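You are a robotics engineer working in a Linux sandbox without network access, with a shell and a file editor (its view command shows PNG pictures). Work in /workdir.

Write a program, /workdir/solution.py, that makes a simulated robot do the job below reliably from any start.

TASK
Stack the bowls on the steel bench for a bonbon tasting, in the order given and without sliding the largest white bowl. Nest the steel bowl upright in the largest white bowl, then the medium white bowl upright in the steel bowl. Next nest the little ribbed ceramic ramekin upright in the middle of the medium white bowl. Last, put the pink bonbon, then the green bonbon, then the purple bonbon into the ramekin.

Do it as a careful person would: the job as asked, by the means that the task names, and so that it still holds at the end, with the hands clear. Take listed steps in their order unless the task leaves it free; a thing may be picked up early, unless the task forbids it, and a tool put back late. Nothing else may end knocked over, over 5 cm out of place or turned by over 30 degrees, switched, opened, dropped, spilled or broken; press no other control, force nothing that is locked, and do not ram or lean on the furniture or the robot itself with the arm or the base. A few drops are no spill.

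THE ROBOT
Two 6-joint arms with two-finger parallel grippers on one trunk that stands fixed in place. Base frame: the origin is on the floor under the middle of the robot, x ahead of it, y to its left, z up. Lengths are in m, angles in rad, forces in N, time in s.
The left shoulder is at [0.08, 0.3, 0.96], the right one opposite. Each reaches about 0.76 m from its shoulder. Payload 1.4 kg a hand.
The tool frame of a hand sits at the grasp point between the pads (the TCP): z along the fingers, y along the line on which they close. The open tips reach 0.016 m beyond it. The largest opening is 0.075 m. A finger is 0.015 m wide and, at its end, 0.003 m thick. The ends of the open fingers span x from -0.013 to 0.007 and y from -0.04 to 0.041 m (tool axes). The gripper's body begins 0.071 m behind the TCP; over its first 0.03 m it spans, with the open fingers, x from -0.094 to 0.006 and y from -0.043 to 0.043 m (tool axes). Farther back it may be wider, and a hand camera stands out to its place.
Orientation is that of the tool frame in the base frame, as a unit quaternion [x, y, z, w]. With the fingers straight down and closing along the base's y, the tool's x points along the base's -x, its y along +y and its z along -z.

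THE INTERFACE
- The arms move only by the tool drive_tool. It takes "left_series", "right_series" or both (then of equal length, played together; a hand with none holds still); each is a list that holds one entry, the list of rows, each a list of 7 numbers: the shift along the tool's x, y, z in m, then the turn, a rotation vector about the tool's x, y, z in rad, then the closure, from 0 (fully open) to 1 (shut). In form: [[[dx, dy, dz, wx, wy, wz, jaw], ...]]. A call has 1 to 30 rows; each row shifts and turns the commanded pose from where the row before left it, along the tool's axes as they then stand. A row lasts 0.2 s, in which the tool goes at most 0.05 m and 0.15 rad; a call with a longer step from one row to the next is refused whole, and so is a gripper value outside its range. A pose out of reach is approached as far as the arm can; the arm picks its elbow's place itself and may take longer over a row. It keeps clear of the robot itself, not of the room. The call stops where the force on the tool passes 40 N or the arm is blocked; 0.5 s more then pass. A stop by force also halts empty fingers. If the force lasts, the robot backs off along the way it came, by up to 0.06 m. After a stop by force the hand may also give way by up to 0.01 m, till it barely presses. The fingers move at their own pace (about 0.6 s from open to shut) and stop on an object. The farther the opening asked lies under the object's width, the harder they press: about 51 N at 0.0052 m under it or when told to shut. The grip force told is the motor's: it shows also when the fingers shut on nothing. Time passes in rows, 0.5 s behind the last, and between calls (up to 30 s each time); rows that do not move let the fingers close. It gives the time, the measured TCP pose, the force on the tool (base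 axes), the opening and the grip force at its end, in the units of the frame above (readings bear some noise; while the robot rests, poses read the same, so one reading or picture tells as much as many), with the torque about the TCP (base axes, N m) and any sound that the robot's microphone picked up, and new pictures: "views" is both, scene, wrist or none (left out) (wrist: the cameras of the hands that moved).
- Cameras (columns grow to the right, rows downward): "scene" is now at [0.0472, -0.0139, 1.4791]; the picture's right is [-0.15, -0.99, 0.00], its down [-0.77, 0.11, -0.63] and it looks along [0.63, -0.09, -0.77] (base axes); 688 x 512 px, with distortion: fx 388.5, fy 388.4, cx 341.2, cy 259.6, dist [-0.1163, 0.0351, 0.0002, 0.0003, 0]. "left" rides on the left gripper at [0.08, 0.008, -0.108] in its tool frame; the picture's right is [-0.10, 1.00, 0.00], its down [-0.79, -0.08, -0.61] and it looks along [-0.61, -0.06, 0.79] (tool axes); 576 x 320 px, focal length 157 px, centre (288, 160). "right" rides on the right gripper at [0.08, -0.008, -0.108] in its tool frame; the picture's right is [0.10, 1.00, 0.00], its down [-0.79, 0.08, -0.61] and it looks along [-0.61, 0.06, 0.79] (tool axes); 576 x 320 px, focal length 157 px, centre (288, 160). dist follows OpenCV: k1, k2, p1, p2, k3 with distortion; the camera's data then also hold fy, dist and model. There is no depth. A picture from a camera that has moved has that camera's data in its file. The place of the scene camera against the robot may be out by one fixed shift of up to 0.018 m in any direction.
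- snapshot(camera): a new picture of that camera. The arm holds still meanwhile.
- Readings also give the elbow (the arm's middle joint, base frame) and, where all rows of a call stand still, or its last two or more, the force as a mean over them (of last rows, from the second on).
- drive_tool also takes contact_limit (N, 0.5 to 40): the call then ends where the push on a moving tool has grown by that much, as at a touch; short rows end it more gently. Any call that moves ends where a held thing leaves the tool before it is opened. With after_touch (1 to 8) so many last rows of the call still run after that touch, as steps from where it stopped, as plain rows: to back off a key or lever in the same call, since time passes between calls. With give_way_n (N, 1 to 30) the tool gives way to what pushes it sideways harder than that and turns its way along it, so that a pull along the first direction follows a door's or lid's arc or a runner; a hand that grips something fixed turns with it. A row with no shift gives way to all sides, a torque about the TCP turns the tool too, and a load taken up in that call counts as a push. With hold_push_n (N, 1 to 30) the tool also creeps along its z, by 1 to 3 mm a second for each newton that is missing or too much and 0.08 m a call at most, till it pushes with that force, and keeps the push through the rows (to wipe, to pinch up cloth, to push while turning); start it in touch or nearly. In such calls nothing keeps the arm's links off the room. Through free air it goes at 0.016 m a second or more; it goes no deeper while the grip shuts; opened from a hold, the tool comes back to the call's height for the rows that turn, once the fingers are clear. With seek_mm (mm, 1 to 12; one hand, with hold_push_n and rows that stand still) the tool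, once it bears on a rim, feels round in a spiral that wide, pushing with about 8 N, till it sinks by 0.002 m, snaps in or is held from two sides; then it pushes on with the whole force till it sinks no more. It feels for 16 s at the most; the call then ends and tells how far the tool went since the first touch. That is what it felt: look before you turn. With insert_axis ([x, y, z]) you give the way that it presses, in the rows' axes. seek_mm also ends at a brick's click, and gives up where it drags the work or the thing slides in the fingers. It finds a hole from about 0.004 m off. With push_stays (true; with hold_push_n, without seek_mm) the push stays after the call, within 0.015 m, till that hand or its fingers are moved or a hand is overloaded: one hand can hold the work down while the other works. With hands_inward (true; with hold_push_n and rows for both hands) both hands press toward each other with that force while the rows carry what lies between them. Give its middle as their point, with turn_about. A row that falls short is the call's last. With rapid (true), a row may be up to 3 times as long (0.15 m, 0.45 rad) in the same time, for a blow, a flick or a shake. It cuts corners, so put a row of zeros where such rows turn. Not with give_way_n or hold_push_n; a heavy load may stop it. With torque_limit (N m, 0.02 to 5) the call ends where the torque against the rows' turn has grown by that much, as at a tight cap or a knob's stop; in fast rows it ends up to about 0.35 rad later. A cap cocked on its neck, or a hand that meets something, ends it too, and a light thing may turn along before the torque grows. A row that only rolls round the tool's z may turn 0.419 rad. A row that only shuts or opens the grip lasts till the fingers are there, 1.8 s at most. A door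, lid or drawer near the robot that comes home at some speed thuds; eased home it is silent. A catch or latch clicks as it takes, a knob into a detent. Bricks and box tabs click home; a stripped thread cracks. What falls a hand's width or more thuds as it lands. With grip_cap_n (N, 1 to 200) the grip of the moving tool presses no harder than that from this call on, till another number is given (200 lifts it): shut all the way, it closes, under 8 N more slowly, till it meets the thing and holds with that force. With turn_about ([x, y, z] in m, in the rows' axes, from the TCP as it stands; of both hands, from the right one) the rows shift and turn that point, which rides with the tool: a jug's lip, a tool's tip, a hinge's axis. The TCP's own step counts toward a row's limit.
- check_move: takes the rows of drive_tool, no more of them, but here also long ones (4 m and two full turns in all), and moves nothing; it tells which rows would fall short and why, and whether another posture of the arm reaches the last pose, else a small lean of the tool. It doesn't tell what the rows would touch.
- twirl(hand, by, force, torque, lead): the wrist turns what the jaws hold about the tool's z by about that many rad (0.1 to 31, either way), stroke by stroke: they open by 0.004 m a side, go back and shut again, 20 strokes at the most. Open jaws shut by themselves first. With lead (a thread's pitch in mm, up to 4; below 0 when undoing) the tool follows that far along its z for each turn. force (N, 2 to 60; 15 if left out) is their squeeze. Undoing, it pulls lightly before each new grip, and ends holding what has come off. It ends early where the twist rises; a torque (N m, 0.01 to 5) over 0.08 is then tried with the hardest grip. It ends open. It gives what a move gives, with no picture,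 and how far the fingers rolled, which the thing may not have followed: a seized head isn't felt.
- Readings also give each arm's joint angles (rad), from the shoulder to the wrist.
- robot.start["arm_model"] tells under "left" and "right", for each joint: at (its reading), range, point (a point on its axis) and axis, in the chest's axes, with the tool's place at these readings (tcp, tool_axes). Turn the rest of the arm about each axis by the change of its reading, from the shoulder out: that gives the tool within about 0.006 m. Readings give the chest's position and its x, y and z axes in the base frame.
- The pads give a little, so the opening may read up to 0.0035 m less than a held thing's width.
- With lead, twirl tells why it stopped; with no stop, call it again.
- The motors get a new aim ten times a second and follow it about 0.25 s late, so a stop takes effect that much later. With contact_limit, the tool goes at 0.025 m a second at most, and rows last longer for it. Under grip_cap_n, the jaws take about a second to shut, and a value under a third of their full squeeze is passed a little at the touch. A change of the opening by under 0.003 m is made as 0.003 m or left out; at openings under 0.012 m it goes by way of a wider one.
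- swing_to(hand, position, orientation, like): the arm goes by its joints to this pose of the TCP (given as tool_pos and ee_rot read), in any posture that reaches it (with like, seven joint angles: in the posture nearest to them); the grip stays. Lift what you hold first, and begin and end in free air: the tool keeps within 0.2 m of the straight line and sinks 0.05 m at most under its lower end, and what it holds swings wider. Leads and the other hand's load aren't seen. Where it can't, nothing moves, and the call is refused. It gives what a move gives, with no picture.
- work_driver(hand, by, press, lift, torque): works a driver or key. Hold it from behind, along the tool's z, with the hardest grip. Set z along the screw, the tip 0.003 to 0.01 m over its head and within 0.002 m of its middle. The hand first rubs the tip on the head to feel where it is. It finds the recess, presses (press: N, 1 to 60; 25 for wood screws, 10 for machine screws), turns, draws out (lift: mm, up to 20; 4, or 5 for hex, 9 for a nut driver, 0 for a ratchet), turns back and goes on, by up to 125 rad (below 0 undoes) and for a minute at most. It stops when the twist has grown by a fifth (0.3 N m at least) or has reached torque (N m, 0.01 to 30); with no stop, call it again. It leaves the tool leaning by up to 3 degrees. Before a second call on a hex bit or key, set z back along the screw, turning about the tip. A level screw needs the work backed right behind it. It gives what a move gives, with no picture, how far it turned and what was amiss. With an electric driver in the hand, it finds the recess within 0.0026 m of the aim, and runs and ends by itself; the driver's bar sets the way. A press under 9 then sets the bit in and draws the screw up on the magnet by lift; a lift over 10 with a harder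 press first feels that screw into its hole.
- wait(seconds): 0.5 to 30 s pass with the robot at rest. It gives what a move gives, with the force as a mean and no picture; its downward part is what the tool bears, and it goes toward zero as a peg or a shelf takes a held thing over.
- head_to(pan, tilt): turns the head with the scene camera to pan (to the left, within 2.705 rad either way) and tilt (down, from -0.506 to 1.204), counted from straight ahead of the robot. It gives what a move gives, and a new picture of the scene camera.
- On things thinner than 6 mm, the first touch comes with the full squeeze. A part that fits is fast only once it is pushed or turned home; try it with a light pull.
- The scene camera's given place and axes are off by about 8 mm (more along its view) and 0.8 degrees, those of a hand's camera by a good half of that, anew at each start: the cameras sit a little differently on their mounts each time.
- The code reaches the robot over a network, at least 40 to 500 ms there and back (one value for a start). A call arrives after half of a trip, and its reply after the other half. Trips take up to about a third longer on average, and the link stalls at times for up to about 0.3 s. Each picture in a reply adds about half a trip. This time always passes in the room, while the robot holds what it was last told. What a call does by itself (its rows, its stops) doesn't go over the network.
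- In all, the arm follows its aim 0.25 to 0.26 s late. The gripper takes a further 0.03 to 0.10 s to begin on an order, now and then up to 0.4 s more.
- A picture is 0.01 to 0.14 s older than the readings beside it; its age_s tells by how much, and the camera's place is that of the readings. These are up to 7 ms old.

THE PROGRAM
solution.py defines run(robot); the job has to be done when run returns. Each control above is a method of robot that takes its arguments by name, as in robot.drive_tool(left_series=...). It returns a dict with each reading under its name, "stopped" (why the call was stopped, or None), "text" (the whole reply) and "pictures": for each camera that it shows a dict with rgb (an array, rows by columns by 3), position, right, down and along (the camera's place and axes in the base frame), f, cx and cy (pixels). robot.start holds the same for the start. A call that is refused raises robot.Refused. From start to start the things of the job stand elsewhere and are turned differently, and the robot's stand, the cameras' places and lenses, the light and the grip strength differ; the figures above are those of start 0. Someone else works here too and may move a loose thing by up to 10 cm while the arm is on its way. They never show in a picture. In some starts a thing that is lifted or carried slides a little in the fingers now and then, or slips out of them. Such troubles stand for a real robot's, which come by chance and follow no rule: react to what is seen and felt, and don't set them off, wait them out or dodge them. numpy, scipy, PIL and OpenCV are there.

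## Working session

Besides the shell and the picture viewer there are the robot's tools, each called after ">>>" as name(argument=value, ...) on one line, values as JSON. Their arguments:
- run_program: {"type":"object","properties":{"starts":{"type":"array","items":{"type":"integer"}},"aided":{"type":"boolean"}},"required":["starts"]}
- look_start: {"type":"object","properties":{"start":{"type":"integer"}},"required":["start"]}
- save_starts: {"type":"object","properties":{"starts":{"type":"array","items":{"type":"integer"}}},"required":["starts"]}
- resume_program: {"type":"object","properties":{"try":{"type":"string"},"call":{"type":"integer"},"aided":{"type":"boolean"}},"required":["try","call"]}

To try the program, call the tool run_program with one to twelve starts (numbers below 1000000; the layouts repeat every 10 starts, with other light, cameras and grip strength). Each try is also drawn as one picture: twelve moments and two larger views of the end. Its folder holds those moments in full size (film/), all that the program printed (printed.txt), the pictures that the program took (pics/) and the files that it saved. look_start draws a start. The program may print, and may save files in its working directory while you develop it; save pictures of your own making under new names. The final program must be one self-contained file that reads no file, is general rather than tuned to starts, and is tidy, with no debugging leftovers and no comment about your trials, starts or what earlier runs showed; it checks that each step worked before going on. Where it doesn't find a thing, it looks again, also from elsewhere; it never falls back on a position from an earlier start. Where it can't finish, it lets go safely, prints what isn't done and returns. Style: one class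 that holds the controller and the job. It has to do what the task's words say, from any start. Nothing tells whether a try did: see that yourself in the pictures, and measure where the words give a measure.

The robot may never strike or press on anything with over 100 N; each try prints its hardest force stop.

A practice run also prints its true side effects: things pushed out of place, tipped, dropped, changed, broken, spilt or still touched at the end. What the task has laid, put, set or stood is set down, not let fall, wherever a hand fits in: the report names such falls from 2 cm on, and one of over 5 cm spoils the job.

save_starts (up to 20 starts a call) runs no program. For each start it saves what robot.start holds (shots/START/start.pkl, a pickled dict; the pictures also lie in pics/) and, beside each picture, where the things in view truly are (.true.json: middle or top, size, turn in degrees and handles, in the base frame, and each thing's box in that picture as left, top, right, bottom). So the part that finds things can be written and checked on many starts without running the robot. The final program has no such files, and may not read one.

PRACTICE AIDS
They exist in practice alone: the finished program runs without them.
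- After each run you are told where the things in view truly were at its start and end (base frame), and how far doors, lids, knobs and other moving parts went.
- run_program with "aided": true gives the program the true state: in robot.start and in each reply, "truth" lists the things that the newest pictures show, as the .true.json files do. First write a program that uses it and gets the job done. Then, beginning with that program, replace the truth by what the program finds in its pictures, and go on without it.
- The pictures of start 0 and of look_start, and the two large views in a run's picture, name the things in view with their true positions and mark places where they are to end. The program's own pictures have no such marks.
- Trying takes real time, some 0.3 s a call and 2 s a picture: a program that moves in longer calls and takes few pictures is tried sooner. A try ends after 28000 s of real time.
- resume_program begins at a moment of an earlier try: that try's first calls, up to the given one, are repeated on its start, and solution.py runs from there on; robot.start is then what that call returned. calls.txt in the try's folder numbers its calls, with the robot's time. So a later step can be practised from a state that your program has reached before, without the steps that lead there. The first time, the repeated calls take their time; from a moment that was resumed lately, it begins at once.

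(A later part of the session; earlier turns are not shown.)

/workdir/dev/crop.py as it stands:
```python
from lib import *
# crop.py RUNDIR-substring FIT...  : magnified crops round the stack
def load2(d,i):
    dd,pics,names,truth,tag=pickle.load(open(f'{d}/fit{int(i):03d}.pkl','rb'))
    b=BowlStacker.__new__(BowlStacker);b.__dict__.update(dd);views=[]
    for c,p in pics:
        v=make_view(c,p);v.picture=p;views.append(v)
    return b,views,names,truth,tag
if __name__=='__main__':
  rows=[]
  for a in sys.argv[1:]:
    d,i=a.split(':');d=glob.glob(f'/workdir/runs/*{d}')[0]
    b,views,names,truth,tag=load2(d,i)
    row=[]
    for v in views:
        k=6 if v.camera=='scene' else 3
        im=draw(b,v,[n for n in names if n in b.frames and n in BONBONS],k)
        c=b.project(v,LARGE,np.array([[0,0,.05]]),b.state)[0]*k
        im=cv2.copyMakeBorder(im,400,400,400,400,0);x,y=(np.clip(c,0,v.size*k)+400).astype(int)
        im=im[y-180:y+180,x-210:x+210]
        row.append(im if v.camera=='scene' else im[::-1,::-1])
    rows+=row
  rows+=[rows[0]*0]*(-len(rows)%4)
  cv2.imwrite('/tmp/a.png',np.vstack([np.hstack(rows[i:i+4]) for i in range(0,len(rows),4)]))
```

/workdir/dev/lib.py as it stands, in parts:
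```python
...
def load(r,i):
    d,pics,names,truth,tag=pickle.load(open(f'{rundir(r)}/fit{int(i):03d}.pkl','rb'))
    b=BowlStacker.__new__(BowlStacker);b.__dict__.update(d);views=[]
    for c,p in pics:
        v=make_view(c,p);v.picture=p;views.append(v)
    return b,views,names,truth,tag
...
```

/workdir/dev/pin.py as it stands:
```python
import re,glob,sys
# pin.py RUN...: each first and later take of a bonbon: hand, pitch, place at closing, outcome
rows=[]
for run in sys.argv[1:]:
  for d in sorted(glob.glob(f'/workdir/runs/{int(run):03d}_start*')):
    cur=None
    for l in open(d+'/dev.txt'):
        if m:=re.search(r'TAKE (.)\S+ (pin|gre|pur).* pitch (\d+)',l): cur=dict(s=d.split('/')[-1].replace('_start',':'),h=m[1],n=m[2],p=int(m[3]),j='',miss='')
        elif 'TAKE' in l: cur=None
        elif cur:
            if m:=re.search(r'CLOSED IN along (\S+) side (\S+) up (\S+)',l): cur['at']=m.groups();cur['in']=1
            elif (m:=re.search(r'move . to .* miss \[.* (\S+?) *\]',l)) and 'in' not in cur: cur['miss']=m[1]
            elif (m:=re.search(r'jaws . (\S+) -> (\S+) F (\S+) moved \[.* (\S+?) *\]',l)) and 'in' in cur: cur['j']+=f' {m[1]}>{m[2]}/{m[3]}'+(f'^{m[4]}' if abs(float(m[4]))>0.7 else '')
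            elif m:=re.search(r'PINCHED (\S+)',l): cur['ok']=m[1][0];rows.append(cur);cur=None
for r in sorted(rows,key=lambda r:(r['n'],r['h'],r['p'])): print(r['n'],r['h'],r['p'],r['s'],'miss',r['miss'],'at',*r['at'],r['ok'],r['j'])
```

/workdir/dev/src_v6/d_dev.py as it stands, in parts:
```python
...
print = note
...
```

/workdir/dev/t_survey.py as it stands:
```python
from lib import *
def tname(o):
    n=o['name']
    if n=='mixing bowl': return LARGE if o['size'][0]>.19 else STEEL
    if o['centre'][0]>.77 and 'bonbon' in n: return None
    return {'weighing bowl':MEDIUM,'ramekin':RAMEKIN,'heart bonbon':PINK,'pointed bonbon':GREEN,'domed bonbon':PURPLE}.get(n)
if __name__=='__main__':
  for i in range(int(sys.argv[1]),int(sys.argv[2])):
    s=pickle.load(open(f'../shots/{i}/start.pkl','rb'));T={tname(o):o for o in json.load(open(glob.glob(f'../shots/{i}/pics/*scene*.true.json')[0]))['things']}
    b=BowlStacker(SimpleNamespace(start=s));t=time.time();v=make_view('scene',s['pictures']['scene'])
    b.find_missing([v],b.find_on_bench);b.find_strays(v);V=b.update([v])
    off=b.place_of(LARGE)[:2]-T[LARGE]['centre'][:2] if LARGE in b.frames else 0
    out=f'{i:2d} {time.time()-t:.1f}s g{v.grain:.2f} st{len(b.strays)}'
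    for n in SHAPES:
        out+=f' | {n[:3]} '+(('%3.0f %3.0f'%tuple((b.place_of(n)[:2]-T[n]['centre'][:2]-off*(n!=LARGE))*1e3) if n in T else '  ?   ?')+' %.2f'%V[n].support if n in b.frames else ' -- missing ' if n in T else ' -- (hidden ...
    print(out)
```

```bash
cd /workdir/dev; python summ.py 34; python pin.py 34
```

```text
S30: | f3 ste.r53 o4.6 h2t0 | f12 med.l60 o2.7 h4t0 | f21 ram.l48 o6.1 h4t0 | f29 pin.r48 o27.4/2.5 h3t0 | f37 gre.l44 o27.9/5.7 h10t7 | f45 pur.l28 o27.7/1.2 h19t14 {real 1144 cpu 61 robot 398}
S31: | f3 ste.r57 o2.7 h2t0 LAR-3+0@f10 | f12 med.l64 o4.4 h5t0 | f21 ram.l60 o6.5 h16t6 | f29 pin.r48 o27.2/1.4 h20t14 | f38 gre.l44 o29.2/1.7 >bench h0t0 | f46 gre.r48 o26.9/2.8 h25t14 | f54 pur.l36 o27.9/2.0 h32t28 {The purple is not seen where it was expected.} PEERin_bowls {real 1281 cpu 53 robot 479}
S32: | f3 ste.r57 o4.4 h4t0 | f12 med.l64 o5.1 !!68 SLIP h4t0 | f18 med.l60 o2.6 !!102 SLIP h0t0 PEERin_bowls | f27 ram.l60 o6.8 h7t0 | f35 pin.r48 o27.9/1.8 h14t7 | f43 gre.l48 o26.8/2.1 h20t14 | f51 pur.r40 o27.7/1.3 h24t7 {The purple is not seen where it was expected.} PEERin_bowls {real 1297 cpu 62 robot 474}
S33: | f3 ste.r53 o4.2 h3t0 | f12 med.l64 o3.5 h3t0 | f21 ram.l52 o6.3 h10t0 | f29 pin.r48 o28.7/2.6 {The right does not hold the pink.} h11t0 PEERin_bowls | f39 gre.l48 o27.6/1.5 {The left does not hold the green.} | f44 gre.l48 o27.3/2.3 h13t7 | f52 pur.r40 o24.8/0.0 {The right has no good grip on the purple.} | f56 pur.l24 o25.9/1.0 {The left has no good grip on the purple.} | f60 pur.l24 o28.7/1.3 {The left does not hold the purple.} | f65 pur.r40 o23.4/0.6 {The right has no good grip on the purple.} | f69 pur.r40 o20.6/0.0 {The right has no good grip on the purple.} | f74 pur.r40 o26.9/1.3 {The right does not hold the purple.} | f79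 pur.r40 o17.1/1.0 {The right has no good grip on the purple.} | f83 pur.r40 o14.0/0.1 {The right has no good grip on the purple.} | f87 pur.r40 o14.7/0.1 {The right has no good grip on the purple.} | f91 pur.r40 o27.6/2.4 h18t10 {The purple is not seen where it was expected.} PEERin_bowls {real 2847 cpu 128 robot 1204}
S34: | f3 ste.r50 o2.5 h0t0 | f12 med.l64 o4.7 h11t6 | f21 ram.l60 o5.9 >bench h0t0 | f29 ram.r60 o6.5 h10t0 | f37 pin.r48 !!206 SLIP o28.6/1.3 h4t0 | f45 gre.r44 o27.9/1.5 h12t7 | f54 pur.r48 o28.1/3.1 h18t10 {The purple is not seen where it was expected.} PEERin_bowls {real 1280 cpu 60 robot 463}
S35: | f3 ste.r57 o2.4 h4t0 | f13 med.l64 o3.8 h3t0 | f21 ram.l60 o6.6 >bench h0t0 | f30 ram.r52 o6.3 h9t0 | f38 pin.r48 o30.4/1.9 h14t7 | f48 gre.l44 {The green is not seen where it was expected.} | f51 gre.l44 o26.2/4.9 >bench h1t0 | f59 gre.r44 o27.6/2.1 h18t14 | f67 pur.l32 o25.2/0.1 {The left has no good grip on the purple.} | f71 pur.l32 o25.5/1.0 {The left has no good grip on the purple.} | f75 pur.l32 o25.9/0.3 {The left has no good grip on the purple.} | f79 pur.l32 !!507 SLIP | f83 pur.l32 o21.3/0.8 {The left has no good grip on the purple.} | f87 pur.l32 o25.5/2.8 >bench h0t0 | f95 pur.r36 o27.6/1.4 h18t7 {The purple is not seen where it was expected.} PEERin_bowls {real 2251 cpu 110 robot 900}
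S36: | f3 ste.r57 o2.5 h2t0 LAR-3-1@f11 | f13 med.l60 o4.9 h4t0 | f21 ram.l52 o6.3 h8t0 | f29 pin.r48 o20.3/0.1 {The right has no good grip on the pink.} | f33 pin.r48 o20.9/0.1 {The right has no good grip on the pink.} {No grip reaches the pink.} {No grip reaches the pink.} {No grip reaches the pink.} {No grip reaches the pink.} {No grip reaches the pink.} {No grip reaches the pink.} {No grip reaches the pink.} {No grip reaches the pink.} {No grip reaches the pink.} {No grip reaches the pink.} {Not done: the pink is not in the ramekin.} {Not done: the green is not in the ramekin.} {Not done: the purple is not in the ramekin.} {real 992 cpu 78 robot 327}
S37: | f3 ste.r57 o2.5 h0t0 | f14 med.l64 o2.5 h2t0 | f23 ram.l60 o7.2 h17t6 | f31 pin.r48 o27.9/2.6 h27t14 | f39 gre.l48 o27.5/2.7 h32t21 | f47 pur.l32 o25.9/0.1 {The left has no good grip on the purple.} | f51 pur.l32 o25.9/4.0 h34t28 {The purple is not seen where it was expected.} PEERin_bowls {real 1604 cpu 55 robot 639}
S38: | f3 ste.r57 o4.8 h6t0 | f12 med.l64 o4.4 h3t0 | f21 ram.l60 o6.3 h11t0 | f30 pin.r48 o28.9/1.7 h13t7 | f38 gre.l44 o26.6/5.9 >bench h0t0 | f46 gre.r44 o26.6/2.6 h16t14 | f54 pur.l32 o28.5/2.2 {The left does not hold the purple.} | f59 pur.l32 o28.1/2.0 >bench h0t0 | f67 pur.r44 o26.3/4.5 h23t0 {real 1540 cpu 73 robot 581}
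S39: | f3 ste.r50 o2.6 h0t0 | f11 med.r64 o3.3 h2t0 | f20 ram.l56 o6.7 >bench h0t0 | f28 ram.r48 o5.9 h5t0 | f36 pin.r48 o30.3/2.3 h8t0 | f44 gre.l44 {The green is not seen where it was expected.} | f48 gre.l44 o29.2/2.1 >bench h0t0 | f56 gre.r48 !!315 SLIP | f60 gre.r44 o28.1/5.1 h18t14 | f69 pur.r36 o26.6/4.9 h20t7 {The purple is not seen where it was expected.} PEERin_bowls {real 1570 cpu 76 robot 576}
gre l 44 034:30 miss 1 at -0.6 1.2 -1.1 T  30.1>30.8/1.0 29.5>29.5/1.0 29.2>28.5/8.0
gre l 44 034:31 miss 3 at 0.2 -0.9 -1.9 T  31.5>29.9/1.4 29.3>29.2/1.9
gre l 44 034:35 miss 1 at -0.6 -0.4 -2.1 T  27.7>26.6/7.3
gre l 44 034:38 miss 1 at 1.4 1.6 -2.0 T  28.4>28.1/1.1 27.9>26.6/6.1
gre l 44 034:39 miss 3 at -0.3 0.6 -1.7 T  31.5>30.0/1.1 29.8>29.2/2.7
gre l 48 034:32 miss -1 at -0.4 1.3 -0.3 T  27.1>27.1/2.1
gre l 48 034:33 miss 3 at -0.9 -0.1 -0.7 T  28.0>27.6/2.2
gre l 48 034:33 miss 2 at -1.8 -0.8 -2.2 T  27.3>27.3/2.4
gre l 48 034:37 miss 4 at -2.1 0.6 -0.8 T  28.6>28.3/1.1 28.1>28.3/1.1 27.8>28.2/1.1 27.5>27.5/2.2
gre r 44 034:34 miss 6 at 1.1 -0.2 2.0 T  28.0>27.9/1.5
gre r 44 034:35 miss 4 at 0.8 -0.8 -1.2 T  27.7>27.6/1.9
gre r 44 034:38 miss -1 at 1.2 -0.3 -1.7 T  28.4>28.1/1.3 27.7>26.6/2.5
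gre r 44 034:39 miss -2 at -1.2 0.3 -2.3 T  29.6>28.1/5.8
gre r 48 034:31 miss -6 at 1.8 -1.2 -0.7 T  27.8>27.5/1.1 27.3>26.9/3.6
pin r 48 034:30 miss -2 at 1.1 -1.0 1.3 T  28.0>27.7/0.9 27.5>27.4/2.7
pin r 48 034:31 miss 2 at 0.6 -1.0 4.2 T  27.6>27.2/1.8
pin r 48 034:32 miss 11 at -1.1 -1.7 1.2 T  28.4>27.9/1.6
pin r 48 034:33 miss -1 at 1.0 -1.8 -0.1 T  29.2>29.0/1.6 28.7>28.3/1.9
pin r 48 034:34 miss 4 at 0.3 -0.6 0.7 T  28.5>28.6/1.8
pin r 48 034:35 miss -1 at 1.5 -0.6 1.7 T  30.5>30.4/1.6
pin r 48 034:36 miss 2 at 0.1 -1.2 -3.6 F 
pin r 48 034:36 miss 0 at -0.1 0.3 -1.1 F 
pin r 48 034:37 miss 3 at 0.2 -0.3 1.0 T  29.4>28.4/1.7 28.2>27.9/3.0
pin r 48 034:38 miss -2 at -0.1 -0.6 -0.0 T  31.5>31.1/2.3 30.0>28.9/1.2
pin r 48 034:39 miss -2 at 0.8 0.1 0.6 T  31.5>30.3/1.3
pur l 24 034:33 miss 4 at 1.4 1.3 0.8 F  27.8>27.6/0.9 25.7>25.9/1.0
pur l 24 034:33 miss 4 at -1.2 0.5 0.6 T  29.1>29.0/2.7
pur l 28 034:30 miss -1 at 0.5 -0.1 0.0 T  27.9>27.7/1.5
pur l 32 034:35 miss 2 at -0.4 0.9 -1.3 F  27.8>26.2/6.0^1.2
pur l 32 034:35 miss -2 at 0.2 1.2 -1.4 F  26.8>25.5/1.0
pur l 32 034:35 miss 0 at -0.8 1.0 -1.1 F 
pur l 32 034:35 miss 0 at -0.4 1.3 -0.4 F  25.7>25.2/1.4 22.7>22.4/1.1
pur l 32 034:35 miss 3 at 0.2 1.2 -1.9 T  25.8>25.5/2.4
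pur l 32 034:37 miss 4 at 0.4 2.3 1.7 F  26.1>26.1/2.1
pur l 32 034:37 miss 2 at 0.3 2.0 1.7 T  28.7>28.6/1.1 27.8>28.1/1.1 36.5>36.9/0.9 27.5>26.6/7.3
pur l 32 034:38 miss 0 at 1.0 -0.9 -1.2 T  28.8>28.5/2.1
pur l 32 034:38 miss 0 at 1.8 1.3 -0.8 T  28.1>28.1/1.7
pur l 36 034:31 miss 4 at 1.4 1.1 -0.9 T  28.8>27.9/1.8
pur r 36 034:35 miss 2 at 0.9 -0.2 -0.7 T  28.2>28.3/1.0 27.6>27.6/1.6
pur r 36 034:39 miss 0 at -1.1 -0.7 -0.2 T  28.2>26.6/4.7
pur r 40 034:32 miss 3 at 1.1 -1.4 -0.7 T  28.9>27.9/1.4
pur r 40 034:33 miss 0 at -1.4 -0.6 -0.3 F  28.9>28.7/1.3
pur r 40 034:33 miss 2 at 1.3 -0.5 -0.2 F 
pur r 40 034:33 miss 4 at -1.2 -0.5 1.1 F 
pur r 40 034:33 miss 5 at 1.1 -1.5 -0.5 T  31.5>32.5/1.5 27.1>26.9/1.2^1.1
pur r 40 034:33 miss 4 at 0.5 -1.2 -0.4 F  21.6>21.3/1.8 18.4>17.1/1.0
pur r 40 034:33 miss 2 at 1.0 -1.7 0.1 F  20.2>19.9/1.3
pur r 40 034:33 miss 4 at -1.7 -0.6 -0.1 F  20.8>19.6/1.0
pur r 40 034:33 miss 5 at -1.1 0.6 0.3 T  28.3>27.6/2.7
pur r 44 034:38 miss -2 at 1.3 0.5 -1.3 T  29.2>28.1/0.9 27.9>26.3/5.4
pur r 48 034:34 miss -3 at -0.8 0.9 -0.7 T  29.6>27.7/3.5
```

```bash
cd /workdir/dev; grep -n -A48 "TAKE right pink" ../runs/034_start36/dev.txt | head -70 | cut -c1-230; cat look.py zoom.py gf.py
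```

```text
104:[137   192s] TAKE right pink bonbon pitch 48 gape 0.046 aim 0.0
105-[138   193s]     jaws r 46.0 -> 46.0 F 0.1 moved [ 0.0  0.0 -0.1]
106-[140   202s]     move r to [ 618.2 -149.6  983.8] miss [-1.0 -2.2  5.6] 0.3deg lean 0 calls 2 bias [ 0 -6  7 -6  1 -1]
107-[142   202s]   fit29 lar 94/75 ste 87/- med 90/59 ram 79/- pin 100/100 gre 100/0x pur 100/100 | pin err [0.2 1.4 0.3] tilt 0/0 rel [  -4.0 -124.0  -36.0] lar [637.0 -11.0]
108-[144   207s]     move r to [ 622.5 -141.1  944.9] miss [-0.6 -0.1 -2.4] 0.4deg lean 0 calls 2 bias [ 1 -7  2 -6  4  2]
109-[146   207s]   fit30 lar 94/80 ste 88/- med 87/- ram 79/- pin 100/0x gre 100/0x pur 100/100 | pin err [0.5 1.1 0.3] tilt 0/0 rel [  -4.0 -124.0  -36.0] lar [637.0 -11.0]
110-[149   212s]     move r to [ 625.6 -135.1  921.7] miss [-0.7 -0.6 -0.4] 0.2deg lean 0 calls 3 bias [ 2 -5 -2 -5  2  4]
111-[150   213s]     move r to [ 625.6 -135.1  910.7] miss [ 1.2 -0.3  1.7] 0.4deg lean 0 calls 1 bias [ 3 -3 -3 -2  2  2]
112-[151   214s]     ease, moved [ 0.0 -0.3  0.3] bias [2.1 4.4 4.0 3.2 8.7 4.1]
113-[153   214s]   fit31 lar 93/75 ste 85/- med 87/- ram 81/- pin -/0x GONE gre 100/0x pur 100/100 | pin err [0.5 1.0 0.3] tilt 0/0 rel [  -4.0 -124.0  -36.0] lar [637.0 -11.0]
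114-[153   214s]     CLOSED IN along 0.1 side -1.2 up -3.6
115-[175   239s]     PINCHED False 20.3 F 0.1
116-[176   240s]     ease, moved [ 1.2 -0.5  1.9] bias [ 1.0 -2.3 -0.8 -2.6  1.2  2.1]
117-[177   241s]     jaws r 46.0 -> 46.4 F 0.0 moved [-0.8 -0.1 -1.1]
118-[177   241s]     let go, moved [ 0.4 -0.6  0.7]
119-The right hand has no good grip on the pink bonbon.
120-[177   241s] GO ON
121-[178   242s]     ease, moved [ 0.0 -0.6 -0.1] bias [0.0 0.0 0.0 0.0 0.0 0.0]
122-[179   243s]     jaws r 51.4 -> 51.3 F 0.1 moved [0.0 0.0 0.0]
123-[179   243s]     let go, moved [ 0.0 -0.6 -0.1]
124-[180   245s]     move r to [ 621.7 -144.5  951.4] miss [-0.1 -0.5 -2.8] 0.5deg lean 0 calls 1 bias [ 0  0 -4  3 -2 -4]
125-[182   254s]     move r to [ 250.0 -550.0 1100.0] miss [-0.1 -0.1 -1.8] 0.6deg lean 0 calls 2 bias [ 0 -4 -3  1 -1  0]
126-[183   254s]   fit32 lar 95 ste 85 med 87 ram 81 pin 100 gre 100 pur 100 | pin err [1.2 0.1 0.3] tilt 0/0 rel [  -6.0 -118.0  -36.0] lar [637.0 -11.0]
127:[183   254s] TAKE right pink bonbon pitch 48 gape 0.046 aim 2.0
128-[184   259s]     jaws r 46.0 -> 46.4 F 0.1 moved [ 0.2 -0.0  0.1]
129-[186   268s]     move r to [ 618.4 -142.8  983.8] miss [-0.9  0.1  0.7] 0.2deg lean 1 calls 2 bias [ 0 -5  1 -4  0  1]
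130-[188   268s]   fit33 lar 95/82 ste 79/- med 88/72 ram 77/- pin 100/100 gre 100/0x pur 100/100 | pin err [1.2 0.6 0.3] tilt 0/0 rel [  -6.0 -118.0  -36.0] lar [637.0 -11.0]
131-[190   272s]     move r to [ 622.3 -134.0  944.9] miss [ 1.2 -0.4  2.3] 0.2deg lean 0 calls 2 bias [ 1 -9  6 -6 -1  2]
132-[192   272s]   fit34 lar 94/74 ste 82/- med 90/- ram 79/- pin 100/100 gre 100/0x pur 100/100 | pin err [ 1.3 -0.5  0.2] tilt 0/0 rel [  -6.0 -118.0  -36.0] lar [637.0 -11.0]
133-[195   277s]     move r to [ 625.3 -128.9  921.6] miss [ 0.5 -0.0  2.5] 0.5deg lean 0 calls 3 bias [ 3 -1 -2  6  2  1]
134-[196   279s]     move r to [ 625.3 -128.9  910.6] miss [ 0.1 -0.4  2.5] 0.1deg lean 0 calls 1 bias [4 0 1 4 2 0]
135-[197   280s]     ease, moved [-1.1 -0.3 -1.3] bias [ 3.1  8.3  4.1 14.4  7.8  1.1]
136-[199   280s]   fit35 lar 94/45 ste 77/- med 87/- ram 81/- pin -/100 gre 100/0x pur 100/100 | pin err [ 1.4 -0.6  0.2] tilt 0/0 rel [  -6.0 -118.0  -36.0] lar [637.0 -11.0]
137-[199   280s]     CLOSED IN along -0.1 side 0.3 up -1.1
138-[227   312s]     PINCHED False 20.9 F 0.1
139-[228   313s]     ease, moved [0.7 0.4 3.5] bias [ 1.5 -0.4 -0.8  3.0  0.8  0.6]
140-[229   314s]     jaws r 46.0 -> 46.0 F 0.1 moved [-0.6 -0.1  0.2]
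141-[229   314s]     let go, moved [0.1 0.3 3.8]
142-The right hand has no good grip on the pink bonbon.
143-[229   314s] GO ON
144-[230   315s]     ease, moved [ 0.6 -0.3  2.2] bias [0.0 0.0 0.0 0.0 0.0 0.0]
145-[231   316s]     jaws r 51.0 -> 50.9 F 0.0 moved [ 0.1  0.2 -1.3]
146-[231   316s]     let go, moved [ 0.7 -0.1  0.9]
147-[232   318s]     move r to [ 619.8 -136.4  958.4] miss [ 0.8 -0.0 -1.6] 0.4deg lean 0 calls 1 bias [-1  3 -8  8 -4 -3]
148-[234   327s]     move r to [ 250.0 -550.0 1100.0] miss [ 1.1  0.1 -0.2] 0.7deg lean 0 calls 2 bias [-1 -3 -1  2 -1  0]
149-[235   327s]   fit36 lar 95 ste 86 med 85 ram 81 pin 100 gre 100 pur 100 | pin err [ 2.3 -0.2  0.2] tilt 0/0 rel [ -11.0 -112.0  -36.0] lar [637.0 -11.0]
150-No grip reaches the pink bonbon.
151-[235   327s] GO ON
152-[236   327s]   fit37 lar 95 ste 88 med 87 ram 81 gre 100 pur 100
153-[236   327s]   fit38 lar 95 ste 88 med 87 ram 81 pin 100 gre 100 pur 100 | pin err [0.5 0.7 0.3] tilt 0/0 rel [ -11.0 -112.0  -36.0] lar [637.0 -11.0]
154-No grip reaches the pink bonbon.
155-[236   327s] GO ON
156-[237   327s]   fit39 lar 94 ste 86 med 88 ram 79 gre 100 pur 100
157-[237   327s]   fit40 lar 94 ste 86 med 88 ram 79 pin 100 gre 100 pur 100 | pin err [0.6 0.8 0.3] tilt 0/0 rel [ -11.0 -112.0  -36.0] lar [637.0 -11.0]
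158-No grip reaches the pink bonbon.
159-[237   327s] GO ON
160-[238   327s]   fit41 lar 95 ste 86 med 88 ram 81 gre 100 pur 100
161-[238   327s]   fit42 lar 95 ste 86 med 88 ram 81 pin 100 gre 100 pur 100 | pin err [0.6 0.7 0.3] tilt 0/0 rel [ -11.0 -112.0  -36.0] lar [637.0 -11.0]
162-No grip reaches the pink bonbon.
163-[238   327s] GO ON
164-[239   327s]   fit43 lar 95 ste 88 med 87 ram 79 gre 100 pur 100
165-[239   327s]   fit44 lar 95 ste 88 med 87 ram 79 pin 100 gre 100 pur 100 | pin err [0.0 0.9 0.3] tilt 0/0 rel [ -11.0 -112.0  -36.0] lar [637.0 -11.0]
166-No grip reaches the pink bonbon.
167-[239   327s] GO ON
168-[240   327s]   fit45 lar 95 ste 86 med 87 ram 81 gre 100 pur 100
169-[240   327s]   fit46 lar 95 ste 86 med 87 ram 81 pin 100 gre 100 pur 100 | pin err [0.3 0.8 0.3] tilt 0/0 rel [ -11.0 -112.0  -36.0] lar [637.0 -11.0]
170-No grip reaches the pink bonbon.
171-[240   327s] GO ON
172-[241   327s]   fit47 lar 95 ste 85 med 87 ram 79 gre 100 pur 100
173-[241   327s]   fit48 lar 95 ste 85 med 87 ram 79 pin 100 gre 100 pur 100 | pin err [0.9 0.6 0.3] tilt 0/0 rel [ -11.0 -112.0  -36.0] lar [637.0 -11.0]
from crop import *
# look.py RUN:FIT[n] ... scene crop + hand view, as the program had them (n: no marks)
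rows=[]
for a in sys.argv[1:]:
    d,i=a.split(':');d=glob.glob(f'/workdir/runs/*{d}')[0]
    b,views,names,truth,tag=load2(d,i.rstrip('npb'))
    if 'p' not in i and 'n' not in i: b.update(views)
    im=pair(b,views,[] if 'n' in i else [n for n in names if n in b.frames],'b' in i)
    im=(255*(im/255)**.7).astype(np.uint8);cv2.putText(im,a,(3,24),0,.8,(0,255,255),2);rows.append(cv2.resize(im,None,fx=.7,fy=.7,interpolation=cv2.INTER_AREA))
cv2.imwrite('/tmp/a.png',np.vstack(rows))
from crop import *
# zoom.py RUN:FIT ... the fingertips in the hand view, enlarged
tiles=[]
for a in sys.argv[1:]:
    d,i=a.split(':');d=glob.glob(f'/workdir/runs/*{d}')[0]
    dd,pics,names,truth,tag=pickle.load(open(f'{d}/fit{int(i):03d}.pkl','rb'))
    im=pics[-1][1]["rgb"][::-1,::-1][130:205,233:343]
    im=cv2.resize((255*(im/255)**.6).astype(np.uint8)[...,::-1],None,fx=4,fy=4,interpolation=cv2.INTER_CUBIC)
    cv2.putText(im,a,(3,20),0,.6,(0,255,255),2);tiles.append(im)
while len(tiles)%3: tiles.append(tiles[0]*0)
cv2.imwrite('/tmp/a.png',np.vstack([np.hstack(tiles[k:k+3]) for k in range(0,len(tiles),3)]))
from t_survey import *
import re
# gf.py RUN START from to hand
d=f'/workdir/runs/{int(sys.argv[1]):03d}_start{sys.argv[2]}';L=pickle.load(open(d+'/log.pkl','rb'));h=sys.argv[5]
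for i in range(int(sys.argv[3]),int(sys.argv[4])):
    n,kw,r=L[i]
    if n=='snapshot':
        if kw['camera']!='scene': print('     ',i+1,[(tname(o)[:3],(np.array(o['centre'])*1e3).round().astype(int).tolist(),o['tilt'],{k:v for k,v in o.items() if k not in('name','centre','size','yaw','tilt','box','bbox')}) for o in r.get('truth',[]) if tname(o) in BONBONS])
        continue
    if h+'_opening' in r and h+'_series' in kw: print(i+1,n[:5],len(kw[h+'_series'][0]),'t',r['time'],'cl %.1f'%((1-kw[h+'_series'][0][-1][6])*75),kw.get('grip_cap_n',''),'o',r[h+'_opening'],'F',r[h+'_gripper_force'],r[h+'_tool_pos'],r[h+'_ft_force'],r['stopped'] or '')
```

```bash
cd /workdir/dev; python gf.py 34 36 146 177 right; python gf.py 34 36 195 230 right; python zoom.py 034_start36:29 034_start36:30 034_start36:31 034_start36:33 034_start36:34 034_start36:35
```

```text
147 drive 4 t 209.4 cl 46.0  o 0.046 F 0.0 [0.6166, -0.1469, 0.9289] [1.5, -1.6, 1.2] 
148 drive 2 t 210.4 cl 46.0  o 0.046 F 0.1 [0.6155, -0.146, 0.9258] [-5.1, -1.2, -1.0] 
149 drive 2 t 211.5 cl 46.0  o 0.046 F 0.0 [0.6159, -0.1462, 0.927] [-4.3, -0.5, -2.1] 
150 drive 3 t 213.0 cl 46.0  o 0.0462 F 0.0 [0.6179, -0.1459, 0.918] [2.5, -0.7, 2.6] 
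151 drive 2 t 214.0 cl 46.0  o 0.046 F 0.1 [0.6179, -0.1462, 0.9183] [6.4, -0.2, 3.1] 
      153 [('pin', [633, -135, 907], 0, {'foot_top_z': [0.9, 0.915]}), ('gre', [513, 170, 912], 0, {'foot_top_z': [0.9, 0.924]}), ('pur', [525, 124, 909], 0, {'foot_top_z': [0.9, 0.919]})]
154 drive 1 t 216.2 cl 40.5 2 o 0.0401 F 0.1 [0.6169, -0.1465, 0.918] [1.0, -0.2, 2.5] 
155 drive 1 t 217.2 cl 31.5  o 0.0312 F 0.1 [0.6165, -0.1463, 0.9178] [-6.1, -1.1, -0.7] 
156 drive 1 t 218.1 cl 39.7 2 o 0.0401 F 0.1 [0.6165, -0.1465, 0.9187] [4.8, -0.3, 1.5] 
157 drive 1 t 219.1 cl 30.7  o 0.0312 F 0.0 [0.6165, -0.1467, 0.9184] [-0.3, -0.7, 1.4] 
158 drive 1 t 220.0 cl 39.4 2 o 0.0391 F 0.1 [0.6165, -0.1466, 0.9183] [0.0, -0.5, 0.9] 
159 drive 1 t 221.2 cl 30.4  o 0.0302 F 0.3 [0.6174, -0.1462, 0.9184] [9.7, -0.1, 4.1] 
160 drive 1 t 222.0 cl 38.8 2 o 0.0391 F 0.0 [0.6179, -0.1465, 0.9183] [0.1, -0.4, 0.3] 
161 drive 1 t 223.3 cl 29.8  o 0.0293 F 0.1 [0.6164, -0.1457, 0.9179] [-3.9, -0.9, -0.2] 
162 drive 1 t 224.3 cl 37.8 2 o 0.0372 F 0.1 [0.6157, -0.1452, 0.9192] [-5.5, -0.4, -1.6] 
163 drive 1 t 225.6 cl 28.8  o 0.0274 F 0.1 [0.6162, -0.1453, 0.9195] [9.6, 0.7, 1.9] 
164 drive 1 t 226.6 cl 35.9 2 o 0.0363 F 0.0 [0.6164, -0.1458, 0.918] [2.3, -0.7, 1.2] 
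165 drive 1 t 227.7 cl 26.9  o 0.0274 F 0.1 [0.6162, -0.1457, 0.918] [0.2, 0.4, 0.1] 
166 drive 1 t 228.8 cl 35.6 2 o 0.0353 F 0.4 [0.6163, -0.1457, 0.918] [3.4, 0.3, 1.3] 
167 drive 1 t 230.0 cl 26.6  o 0.0255 F 0.0 [0.6165, -0.1457, 0.9183] [3.3, -0.5, 0.5] 
168 drive 1 t 231.3 cl 34.0 2 o 0.0344 F 0.0 [0.6163, -0.1454, 0.918] [2.7, -1.0, 2.2] 
169 drive 1 t 232.5 cl 25.0  o 0.0253 F 0.0 [0.6157, -0.1457, 0.918] [-14.4, -0.5, -3.4] 
170 drive 1 t 233.4 cl 33.7 2 o 0.0333 F 0.1 [0.6169, -0.1457, 0.919] [2.5, 0.3, 1.4] 
171 drive 1 t 234.7 cl 24.7  o 0.0234 F 0.0 [0.6165, -0.1458, 0.9185] [2.5, -0.3, 1.1] 
172 drive 1 t 235.7 cl 31.9 2 o 0.0323 F 0.2 [0.6163, -0.1456, 0.9184] [2.6, -0.3, 1.5] 
173 drive 1 t 237.0 cl 22.9  o 0.0222 F 0.0 [0.6163, -0.1456, 0.9183] [2.4, -1.0, 1.3] 
174 drive 1 t 238.0 cl 30.7 2 o 0.0302 F 0.1 [0.6162, -0.1455, 0.9182] [2.2, -0.2, 0.4] 
175 drive 1 t 239.3 cl 21.7  o 0.0203 F 0.1 [0.6162, -0.1455, 0.9182] [2.1, 0.1, 1.7] 
176 drive 2 t 240.3 cl 21.7  o 0.0203 F 0.0 [0.6174, -0.146, 0.92] [5.5, 0.2, 0.9] 
177 drive 1 t 241.4 cl 46.0  o 0.0464 F 0.0 [0.6166, -0.1461, 0.9189] [2.1, -0.9, 0.1] 
196 drive 3 t 278.7 cl 46.0  o 0.0464 F 0.0 [0.6168, -0.1409, 0.9191] [-0.3, -0.5, 2.6] 
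197 drive 2 t 279.7 cl 46.0  o 0.0464 F 0.1 [0.6157, -0.1412, 0.9179] [-4.9, -1.1, -1.0] 
      199 [('pin', [631, -129, 907], 0, {'foot_top_z': [0.9, 0.915]}), ('gre', [513, 170, 912], 0, {'foot_top_z': [0.9, 0.924]}), ('pur', [525, 124, 909], 0, {'foot_top_z': [0.9, 0.919]})]
200 drive 1 t 281.9 cl 40.5 2 o 0.0403 F 0.0 [0.6158, -0.1413, 0.9179] [-5.5, -0.2, -0.9] 
201 drive 1 t 283.1 cl 31.5  o 0.0302 F 0.6 [0.6158, -0.141, 0.918] [0.6, 0.6, 1.1] 
202 drive 1 t 284.2 cl 38.9 2 o 0.0391 F 0.1 [0.6138, -0.1402, 0.9181] [-5.5, -0.8, 0.1] 
203 drive 1 t 285.2 cl 29.9  o 0.0302 F 0.0 [0.6146, -0.14, 0.9181] [3.4, -0.3, 0.2] 
204 drive 1 t 286.3 cl 38.6 2 o 0.0382 F 0.1 [0.6132, -0.14, 0.9182] [5.0, 0.0, 3.3] 
205 drive 1 t 287.3 cl 29.6  o 0.0293 F 0.0 [0.6139, -0.1406, 0.9184] [-3.5, 0.2, 0.7] 
206 drive 1 t 288.2 cl 37.8 2 o 0.0382 F 0.0 [0.6141, -0.1406, 0.9181] [2.5, 0.2, 2.5] 
207 drive 1 t 289.7 cl 28.8  o 0.0291 F 0.0 [0.6146, -0.1399, 0.9183] [9.1, 0.2, 4.0] 
208 drive 1 t 290.7 cl 37.5 2 o 0.0378 F 0.1 [0.6123, -0.1397, 0.9182] [1.0, -0.5, 2.4] 
209 drive 1 t 291.8 cl 28.5  o 0.0287 F 0.1 [0.6141, -0.1407, 0.9181] [-3.5, -1.2, 0.5] 
210 drive 1 t 292.8 cl 37.2 2 o 0.0374 F 0.1 [0.6122, -0.1399, 0.9181] [-1.8, -0.5, 1.5] 
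211 drive 1 t 294.1 cl 28.2  o 0.0283 F 0.0 [0.6139, -0.1407, 0.9183] [-0.8, -0.2, 1.2] 
212 drive 1 t 295.1 cl 36.8 2 o 0.0363 F 0.0 [0.6137, -0.1403, 0.9182] [5.6, -0.6, 4.5] 
213 drive 1 t 296.2 cl 27.8  o 0.0272 F 0.1 [0.6142, -0.1406, 0.9181] [2.1, 0.0, 1.7] 
214 drive 1 t 297.3 cl 35.7 2 o 0.035 F 0.0 [0.6123, -0.1397, 0.9185] [0.1, -0.9, 2.0] 
215 drive 1 t 298.3 cl 26.7  o 0.0258 F 0.1 [0.6147, -0.1399, 0.9179] [-1.5, 0.4, 1.1] 
216 drive 1 t 299.4 cl 34.3 2 o 0.0346 F 0.1 [0.6127, -0.1393, 0.9185] [4.6, -0.6, 3.6] 
217 drive 1 t 300.4 cl 25.3  o 0.0258 F 0.1 [0.6134, -0.1397, 0.9181] [-8.7, -1.3, -1.8] 
218 drive 1 t 301.5 cl 34.0 2 o 0.0336 F 0.1 [0.6129, -0.1397, 0.9185] [0.9, 0.7, 2.6] 
219 drive 1 t 302.8 cl 25.0  o 0.0245 F 0.1 [0.6142, -0.1402, 0.9182] [3.4, -1.0, 1.9] 
220 drive 1 t 303.8 cl 33.0 2 o 0.0325 F 0.1 [0.6126, -0.1392, 0.9183] [4.4, -0.4, 3.6] 
221 drive 1 t 304.9 cl 24.0  o 0.0234 F 0.1 [0.6144, -0.1404, 0.918] [1.5, 0.1, 1.0] 
222 drive 1 t 305.9 cl 31.9 2 o 0.0321 F 0.0 [0.6124, -0.1395, 0.9183] [3.8, 0.0, 3.5] 
223 drive 1 t 307.2 cl 22.9  o 0.0232 F 0.0 [0.6138, -0.1399, 0.9179] [-7.6, -0.4, -0.7] 
224 drive 1 t 308.3 cl 31.6 2 o 0.0319 F 0.1 [0.6126, -0.1393, 0.918] [-0.8, -0.3, 1.9] 
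225 drive 1 t 309.4 cl 22.6  o 0.0232 F 0.2 [0.614, -0.1398, 0.9181] [-1.4, 0.0, 1.2] 
226 drive 1 t 310.2 cl 31.3 2 o 0.0312 F 0.0 [0.6122, -0.1395, 0.9181] [-5.4, -0.4, -0.1] 
227 drive 1 t 311.7 cl 22.3  o 0.0209 F 0.1 [0.6129, -0.1404, 0.9183] [-6.6, -0.2, -0.8] 
228 drive 2 t 312.7 cl 22.3  o 0.0209 F 0.1 [0.6136, -0.14, 0.9218] [-1.4, -0.2, 0.9] 
229 drive 1 t 313.8 cl 46.0  o 0.046 F 0.1 [0.613, -0.1401, 0.9221] [-7.4, -1.1, -0.5] 
230 drive 2 t 314.8 cl 46.0  o 0.046 F 0.0 [0.6136, -0.1404, 0.9243] [-1.3, -0.9, 0.0] 
```

View /tmp/a.png

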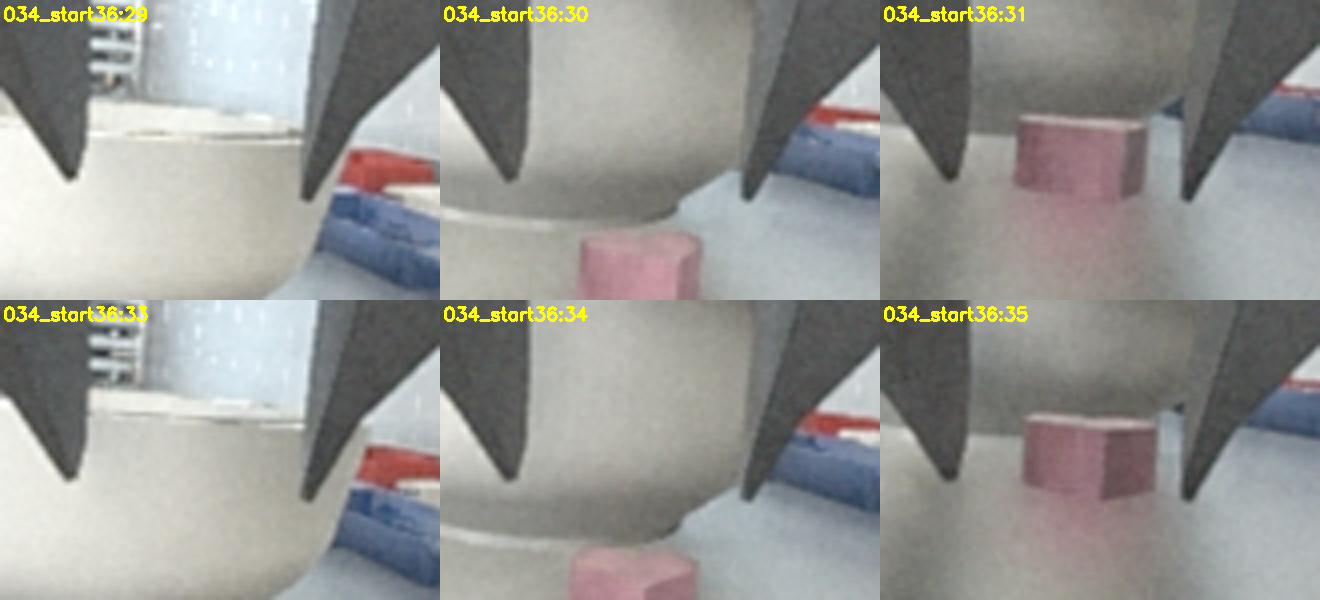

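```bash
cd /workdir/dev; grep -n "TAKE\|PINCHED\|CLOSED\|!!" ../runs/034_start35/dev.txt | sed -n '14,60p' | cut -c1-160; python gf.py 34 35 395 420 left | cut -c1-220; grep -n "aim=" src_v*/a_head.py | cut -c1-200
```

```text
202:[265   337s]     CLOSED IN along -0.6 side -0.4 up -2.1
205:[281   354s]     PINCHED True 26.2 F 4.9
227:[306   388s] TAKE right green bonbon pitch 44 gape 0.046 aim 0.0
237:[320   406s]     CLOSED IN along 0.8 side -0.8 up -1.2
240:[336   423s]     PINCHED True 27.6 F 2.1
262:[364   463s] TAKE left purple bonbon pitch 32 gape 0.046 aim 0.0
272:[377   479s]     CLOSED IN along -0.4 side 0.9 up -1.3
275:[393   497s]     PINCHED False 25.2 F 0.1
287:[401   511s] TAKE left purple bonbon pitch 32 gape 0.046 aim 2.0
297:[416   532s]     CLOSED IN along 0.2 side 1.2 up -1.4
299:[430   548s]     PINCHED False 25.5 F 1.0
311:[438   562s] TAKE left purple bonbon pitch 32 gape 0.046 aim -2.0
321:[453   583s]     CLOSED IN along -0.8 side 1.0 up -1.1
322:[465   597s]     PINCHED False 25.9 F 0.3
334:[473   611s] TAKE left purple bonbon pitch 32 gape 0.046 aim 4.0
344:[488   632s]     CLOSED IN along -0.0 side 0.2 up -1.6
348:   !! 507 drive_tool stopped in row 1 (left hand): the held thing left the tool; the commanded pose is now the measured one {}
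357:[514   666s] TAKE left purple bonbon pitch 32 gape 0.046 aim -4.0
367:[530   688s]     CLOSED IN along -0.4 side 1.3 up -0.4
371:[556   718s]     PINCHED False 21.3 F 0.8
383:[564   732s] TAKE left purple bonbon pitch 32 gape 0.046 aim -2.0
393:[579   753s]     CLOSED IN along 0.2 side 1.2 up -1.9
396:[593   770s]     PINCHED True 25.5 F 2.8
418:[618   802s] TAKE right purple bonbon pitch 36 gape 0.046 aim 0.0
428:[634   822s]     CLOSED IN along 0.9 side -0.2 up -0.7
432:[652   842s]     PINCHED True 27.6 F 1.4
396 drive 2 t 500.2 cl 46.0  o 0.0462 F 0.0 [0.5319, 0.1211, 0.9244] [-1.4, -0.3, -1.9] 
397 drive 1 t 501.2 cl 51.2  o 0.0511 F 0.0 [0.5319, 0.121, 0.9245] [2.1, -0.5, 0.4] 
398 drive 5 t 502.9 cl 51.2  o 0.0511 F 0.0 [0.5278, 0.1273, 0.9602] [-0.6, -1.2, -1.9] 
399 drive 30 t 509.5 cl 51.2  o 0.0511 F 0.0 [0.2996, 0.4744, 1.1076] [-2.7, -5.4, -6.8] 
400 drive 6 t 511.3 cl 51.2  o 0.0511 F 0.0 [0.2594, 0.5368, 1.1061] [-1.6, -2.7, -3.6] 
402 drive 1 t 515.5 cl 46.0 200 o 0.0462 F 0.1 [0.2598, 0.5389, 1.106] [-1.1, -2.8, -3.2] 
403 drive 30 t 522.1 cl 46.0  o 0.0462 F 0.1 [0.5294, 0.1289, 1.0419] [5.1, -1.1, 3.9] 
404 drive 4 t 523.5 cl 46.0  o 0.0462 F 0.0 [0.5307, 0.1287, 0.9894] [8.3, -1.4, 2.7] 
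      406 [('pin', [646, -95, 943], 90, {'foot_top_z': [0.929, 0.958]}), ('gre', [659, -123, 947], 43, {'foot_top_z': [0.925, 0.97]}), ('pur', [534, 117, 909], 0, {'foot_top_z': [0.9, 0.919]})]
407 drive 5 t 525.9 cl 46.0  o 0.0462 F 0.1 [0.5321, 0.1224, 0.9562] [2.3, -0.7, 0.6] 
408 drive 2 t 526.9 cl 46.0  o 0.0462 F 0.0 [0.5328, 0.1218, 0.9538] [5.8, -0.1, 1.3] 
      410 [('pin', [646, -95, 943], 90, {'foot_top_z': [0.929, 0.958]}), ('gre', [659, -123, 947], 43, {'foot_top_z': [0.925, 0.97]}), ('pur', [534, 117, 909], 0, {'foot_top_z': [0.9, 0.919]})]
411 drive 4 t 529.0 cl 46.0  o 0.0462 F 0.0 [0.5331, 0.1173, 0.9337] [1.0, 0.3, 2.3] 
412 drive 2 t 530.0 cl 46.0  o 0.0462 F 0.2 [0.5327, 0.1173, 0.9316] [5.4, -0.1, 2.3] 
413 drive 3 t 531.2 cl 46.0  o 0.0462 F 0.0 [0.5333, 0.1172, 0.9225] [-4.4, 1.1, 1.3] 
414 drive 2 t 532.2 cl 46.0  o 0.0462 F 0.1 [0.5333, 0.1173, 0.9229] [-1.8, 1.3, 0.3] 
      416 [('pin', [646, -95, 943], 90, {'foot_top_z': [0.929, 0.958]}), ('gre', [659, -123, 947], 43, {'foot_top_z': [0.925, 0.97]}), ('pur', [534, 117, 909], 0, {'foot_top_z': [0.9, 0.919]})]
417 drive 1 t 533.9 cl 40.5 2 o 0.0403 F 0.1 [0.5324, 0.1174, 0.9226] [-0.6, 0.2, 0.5] 
418 drive 1 t 535.1 cl 31.5  o 0.0311 F 0.0 [0.5313, 0.1172, 0.9224] [-1.9, 0.1, 1.4] 
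419 drive 1 t 535.9 cl 39.6 2 o 0.0392 F 0.2 [0.5316, 0.1171, 0.9225] [-1.7, 1.1, -0.6] 
420 drive 1 t 536.9 cl 30.6  o 0.0304 F 0.0 [0.5316, 0.117, 0.9225] [0.3, 0.4, 0.9] 
src_v4/a_head.py:47:def shape(profile, wall=0, floor=0, pinch=29, bite=0, play=0, hue=None, narrowest=0, aim=0, lean=90):
src_v4/a_head.py:56:                           narrowest=narrowest * MM, aim=aim * MM, lean=np.radians(lean), gapes=gapes, weight=weight)
src_v4/a_head.py:69:    PINK: shape([(14, 15), (14.5, 14), (14.5, 0)], hue=(327, 371), narrowest=21.5, aim=1),
src_v4/a_head.py:70:    GREEN: shape([(0.5, 24), (15.2, 6), (15.2, 0)], hue=(68, 132), narrowest=25.5, aim=4.5, lean=44),
src_v4/a_head.py:72:                  hue=(260, 314), narrowest=25.5, aim=3, lean=30),
src_v5/a_head.py:50:def shape(profile, wall=0, floor=0, pinch=29, bite=0, play=0, hue=None, narrowest=0, aim=0, lean=90):
src_v5/a_head.py:59:                           narrowest=narrowest * MM, aim=aim * MM, lean=np.radians(lean), gapes=gapes, weight=weight)
src_v5/a_head.py:72:    PINK: shape([(14, 15), (14.5, 14), (14.5, 0)], hue=(327, 371), narrowest=21.5, aim=1),
src_v5/a_head.py:73:    GREEN: shape([(0.5, 24), (15.2, 6), (15.2, 0)], hue=(68, 132), narrowest=25.5, aim=4.5, lean=44),
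src_v5/a_head.py:75:                  hue=(260, 314), narrowest=25.5, aim=3, lean=30),
src_v6/a_head.py:50:def shape(profile, wall=0, floor=0, pinch=29, bite=0, play=0, hue=None, narrowest=0, aim=0, lean=90):
src_v6/a_head.py:59:                           narrowest=narrowest * MM, aim=aim * MM, lean=np.radians(lean), gapes=gapes, weight=weight)
src_v6/a_head.py:72:    PINK: shape([(14, 15), (14.5, 14), (14.5, 0)], hue=(327, 371), narrowest=21.5, aim=2),
src_v6/a_head.py:73:    GREEN: shape([(0.5, 24), (15.2, 6), (15.2, 0)], hue=(68, 132), narrowest=25.5, aim=3, lean=44),
src_v6/a_head.py:75:                  hue=(260, 314), narrowest=25.5, aim=2.3, lean=30),
```

```bash
cd /workdir/dev; cat > gg.py <<'E'
from t_survey import *
# gg.py RUN START from to hand name: compact ladder
d=f'/workdir/runs/{int(sys.argv[1]):03d}_start{sys.argv[2]}';L=pickle.load(open(d+'/log.pkl','rb'));h=sys.argv[5];out=''
for i in range(int(sys.argv[3]),int(sys.argv[4])):
    n,kw,r=L[i]
    if n=='snapshot':
        t=[f"{(np.array(o['centre'])*1e3).round().astype(int).tolist()}t{o['tilt']}" for o in r.get('truth',[]) if (tname(o) or '')[:3]==sys.argv[6]]
        if t and not out.endswith(t[0]): out+=f'\n {i+1} '+t[0]
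    elif n=='wait': out+=f" w{r[h+'_opening']*1e3:.1f}/{r[h+'_gripper_force']}"
    elif h+'_series' in kw and len(kw[h+'_series'][0])==1:
        if 'grip_cap_n' in kw: out+=' ^'+(f"({r[h+'_gripper_force']})" if r[h+'_gripper_force']>.5 else '')
        else: out+=f"{(1-kw[h+'_series'][0][-1][6])*75:.1f}>{r[h+'_opening']*1e3:.1f}/{r[h+'_gripper_force']}"+('!' if r['stopped'] else '')
print(out)
E
python gg.py 34 35 370 665 left pur; echo; python gg.py 34 35 630 660 right pur
```

```text
 371 [533, 119, 909]t0 ^31.5>30.4/0.1 ^29.9>30.4/0.0 ^29.6>29.0/0.0 ^28.5>28.3/0.0 ^27.8>26.2/6.0 w28.3/0.1 ^27.5>26.2/0.1 ^25.7>25.2/0.146.0>46.2/0.051.2>51.1/0.0
 401 [534, 117, 909]t0 ^
 405 [534, 117, 909]t0 ^31.5>31.1/0.0 ^30.6>30.4/0.0 ^29.9>29.4/0.0 ^28.9>28.3/0.2 ^27.9>27.6/0.1 ^27.1>27.6/0.2 ^26.8>25.5/1.046.0>45.8/0.050.8>50.8/0.1
 438 [533, 117, 909]t0 ^
 442 [533, 117, 909]t0 ^31.5>30.8/0.0 ^30.3>30.8/0.1 ^30.0>28.7/0.1 ^28.2>27.6/0.0 ^27.1>26.6/0.0 ^26.1>25.9/0.346.0>45.8/0.050.8>50.8/0.0
 473 [532, 117, 909]t0 ^
 477 [532, 117, 909]t0 ^31.5>29.7/0.0 ^29.2>29.0/0.0 ^28.5>29.0/0.1 ^28.2>26.9/0.0 ^26.4>25.9/0.3 ^25.5>25.5/1.8 w25.2/1.1 ^25.0>25.5/0.8 ^24.7>24.8/2.829.8>29.7/0.0
 514 [531, 117, 909]t0 ^
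 518 [531, 117, 909]t0 ^31.5>31.1/0.5 ^30.7>31.1/0.1 ^30.4>30.1/0.0 ^29.6>29.0/0.0 ^28.5>28.0/0.1 ^27.5>28.0/0.0 ^27.2>26.2/0.0 ^25.7>25.2/1.4 w25.2/0.2 ^24.8>25.2/0.0 ^24.5>23.1/0.4 ^22.7>22.4/1.1 ^22.2>21.3/0.846.0>45.5/0.150.5>50.4/0.0
 564 [534, 112, 909]t0 ^
 568 [534, 112, 909]t0 ^31.5>29.7/0.0 ^29.2>28.7/0.0 ^28.2>26.9/0.0 ^26.4>26.9/0.1 ^26.1>26.2/0.5 ^25.8>25.5/2.4 w25.5/2.8
 595 [533, 111, 929]t0
 598 [539, 13, 922]t0
 603 [538, 14, 919]t1
 608 [539, 13, 920]t134.0>34.3/0.0
 615 [539, 14, 909]t0 w34.3/0.1
 655 [541, 10, 921]t1
 658 [627, -117, 982]t9
 664 [626, -116, 982]t9


 633 [539, 14, 909]t0 ^31.5>30.8/0.0 ^30.3>30.8/0.6 ^30.0>29.7/0.5 ^29.3>29.0/0.1 ^28.5>29.0/0.1 ^28.2>28.3/1.0 ^27.9>28.3/0.6 ^27.6>27.6/1.6 w27.6/1.4
 655 [541, 10, 921]t1
 658 [627, -117, 982]t9
```

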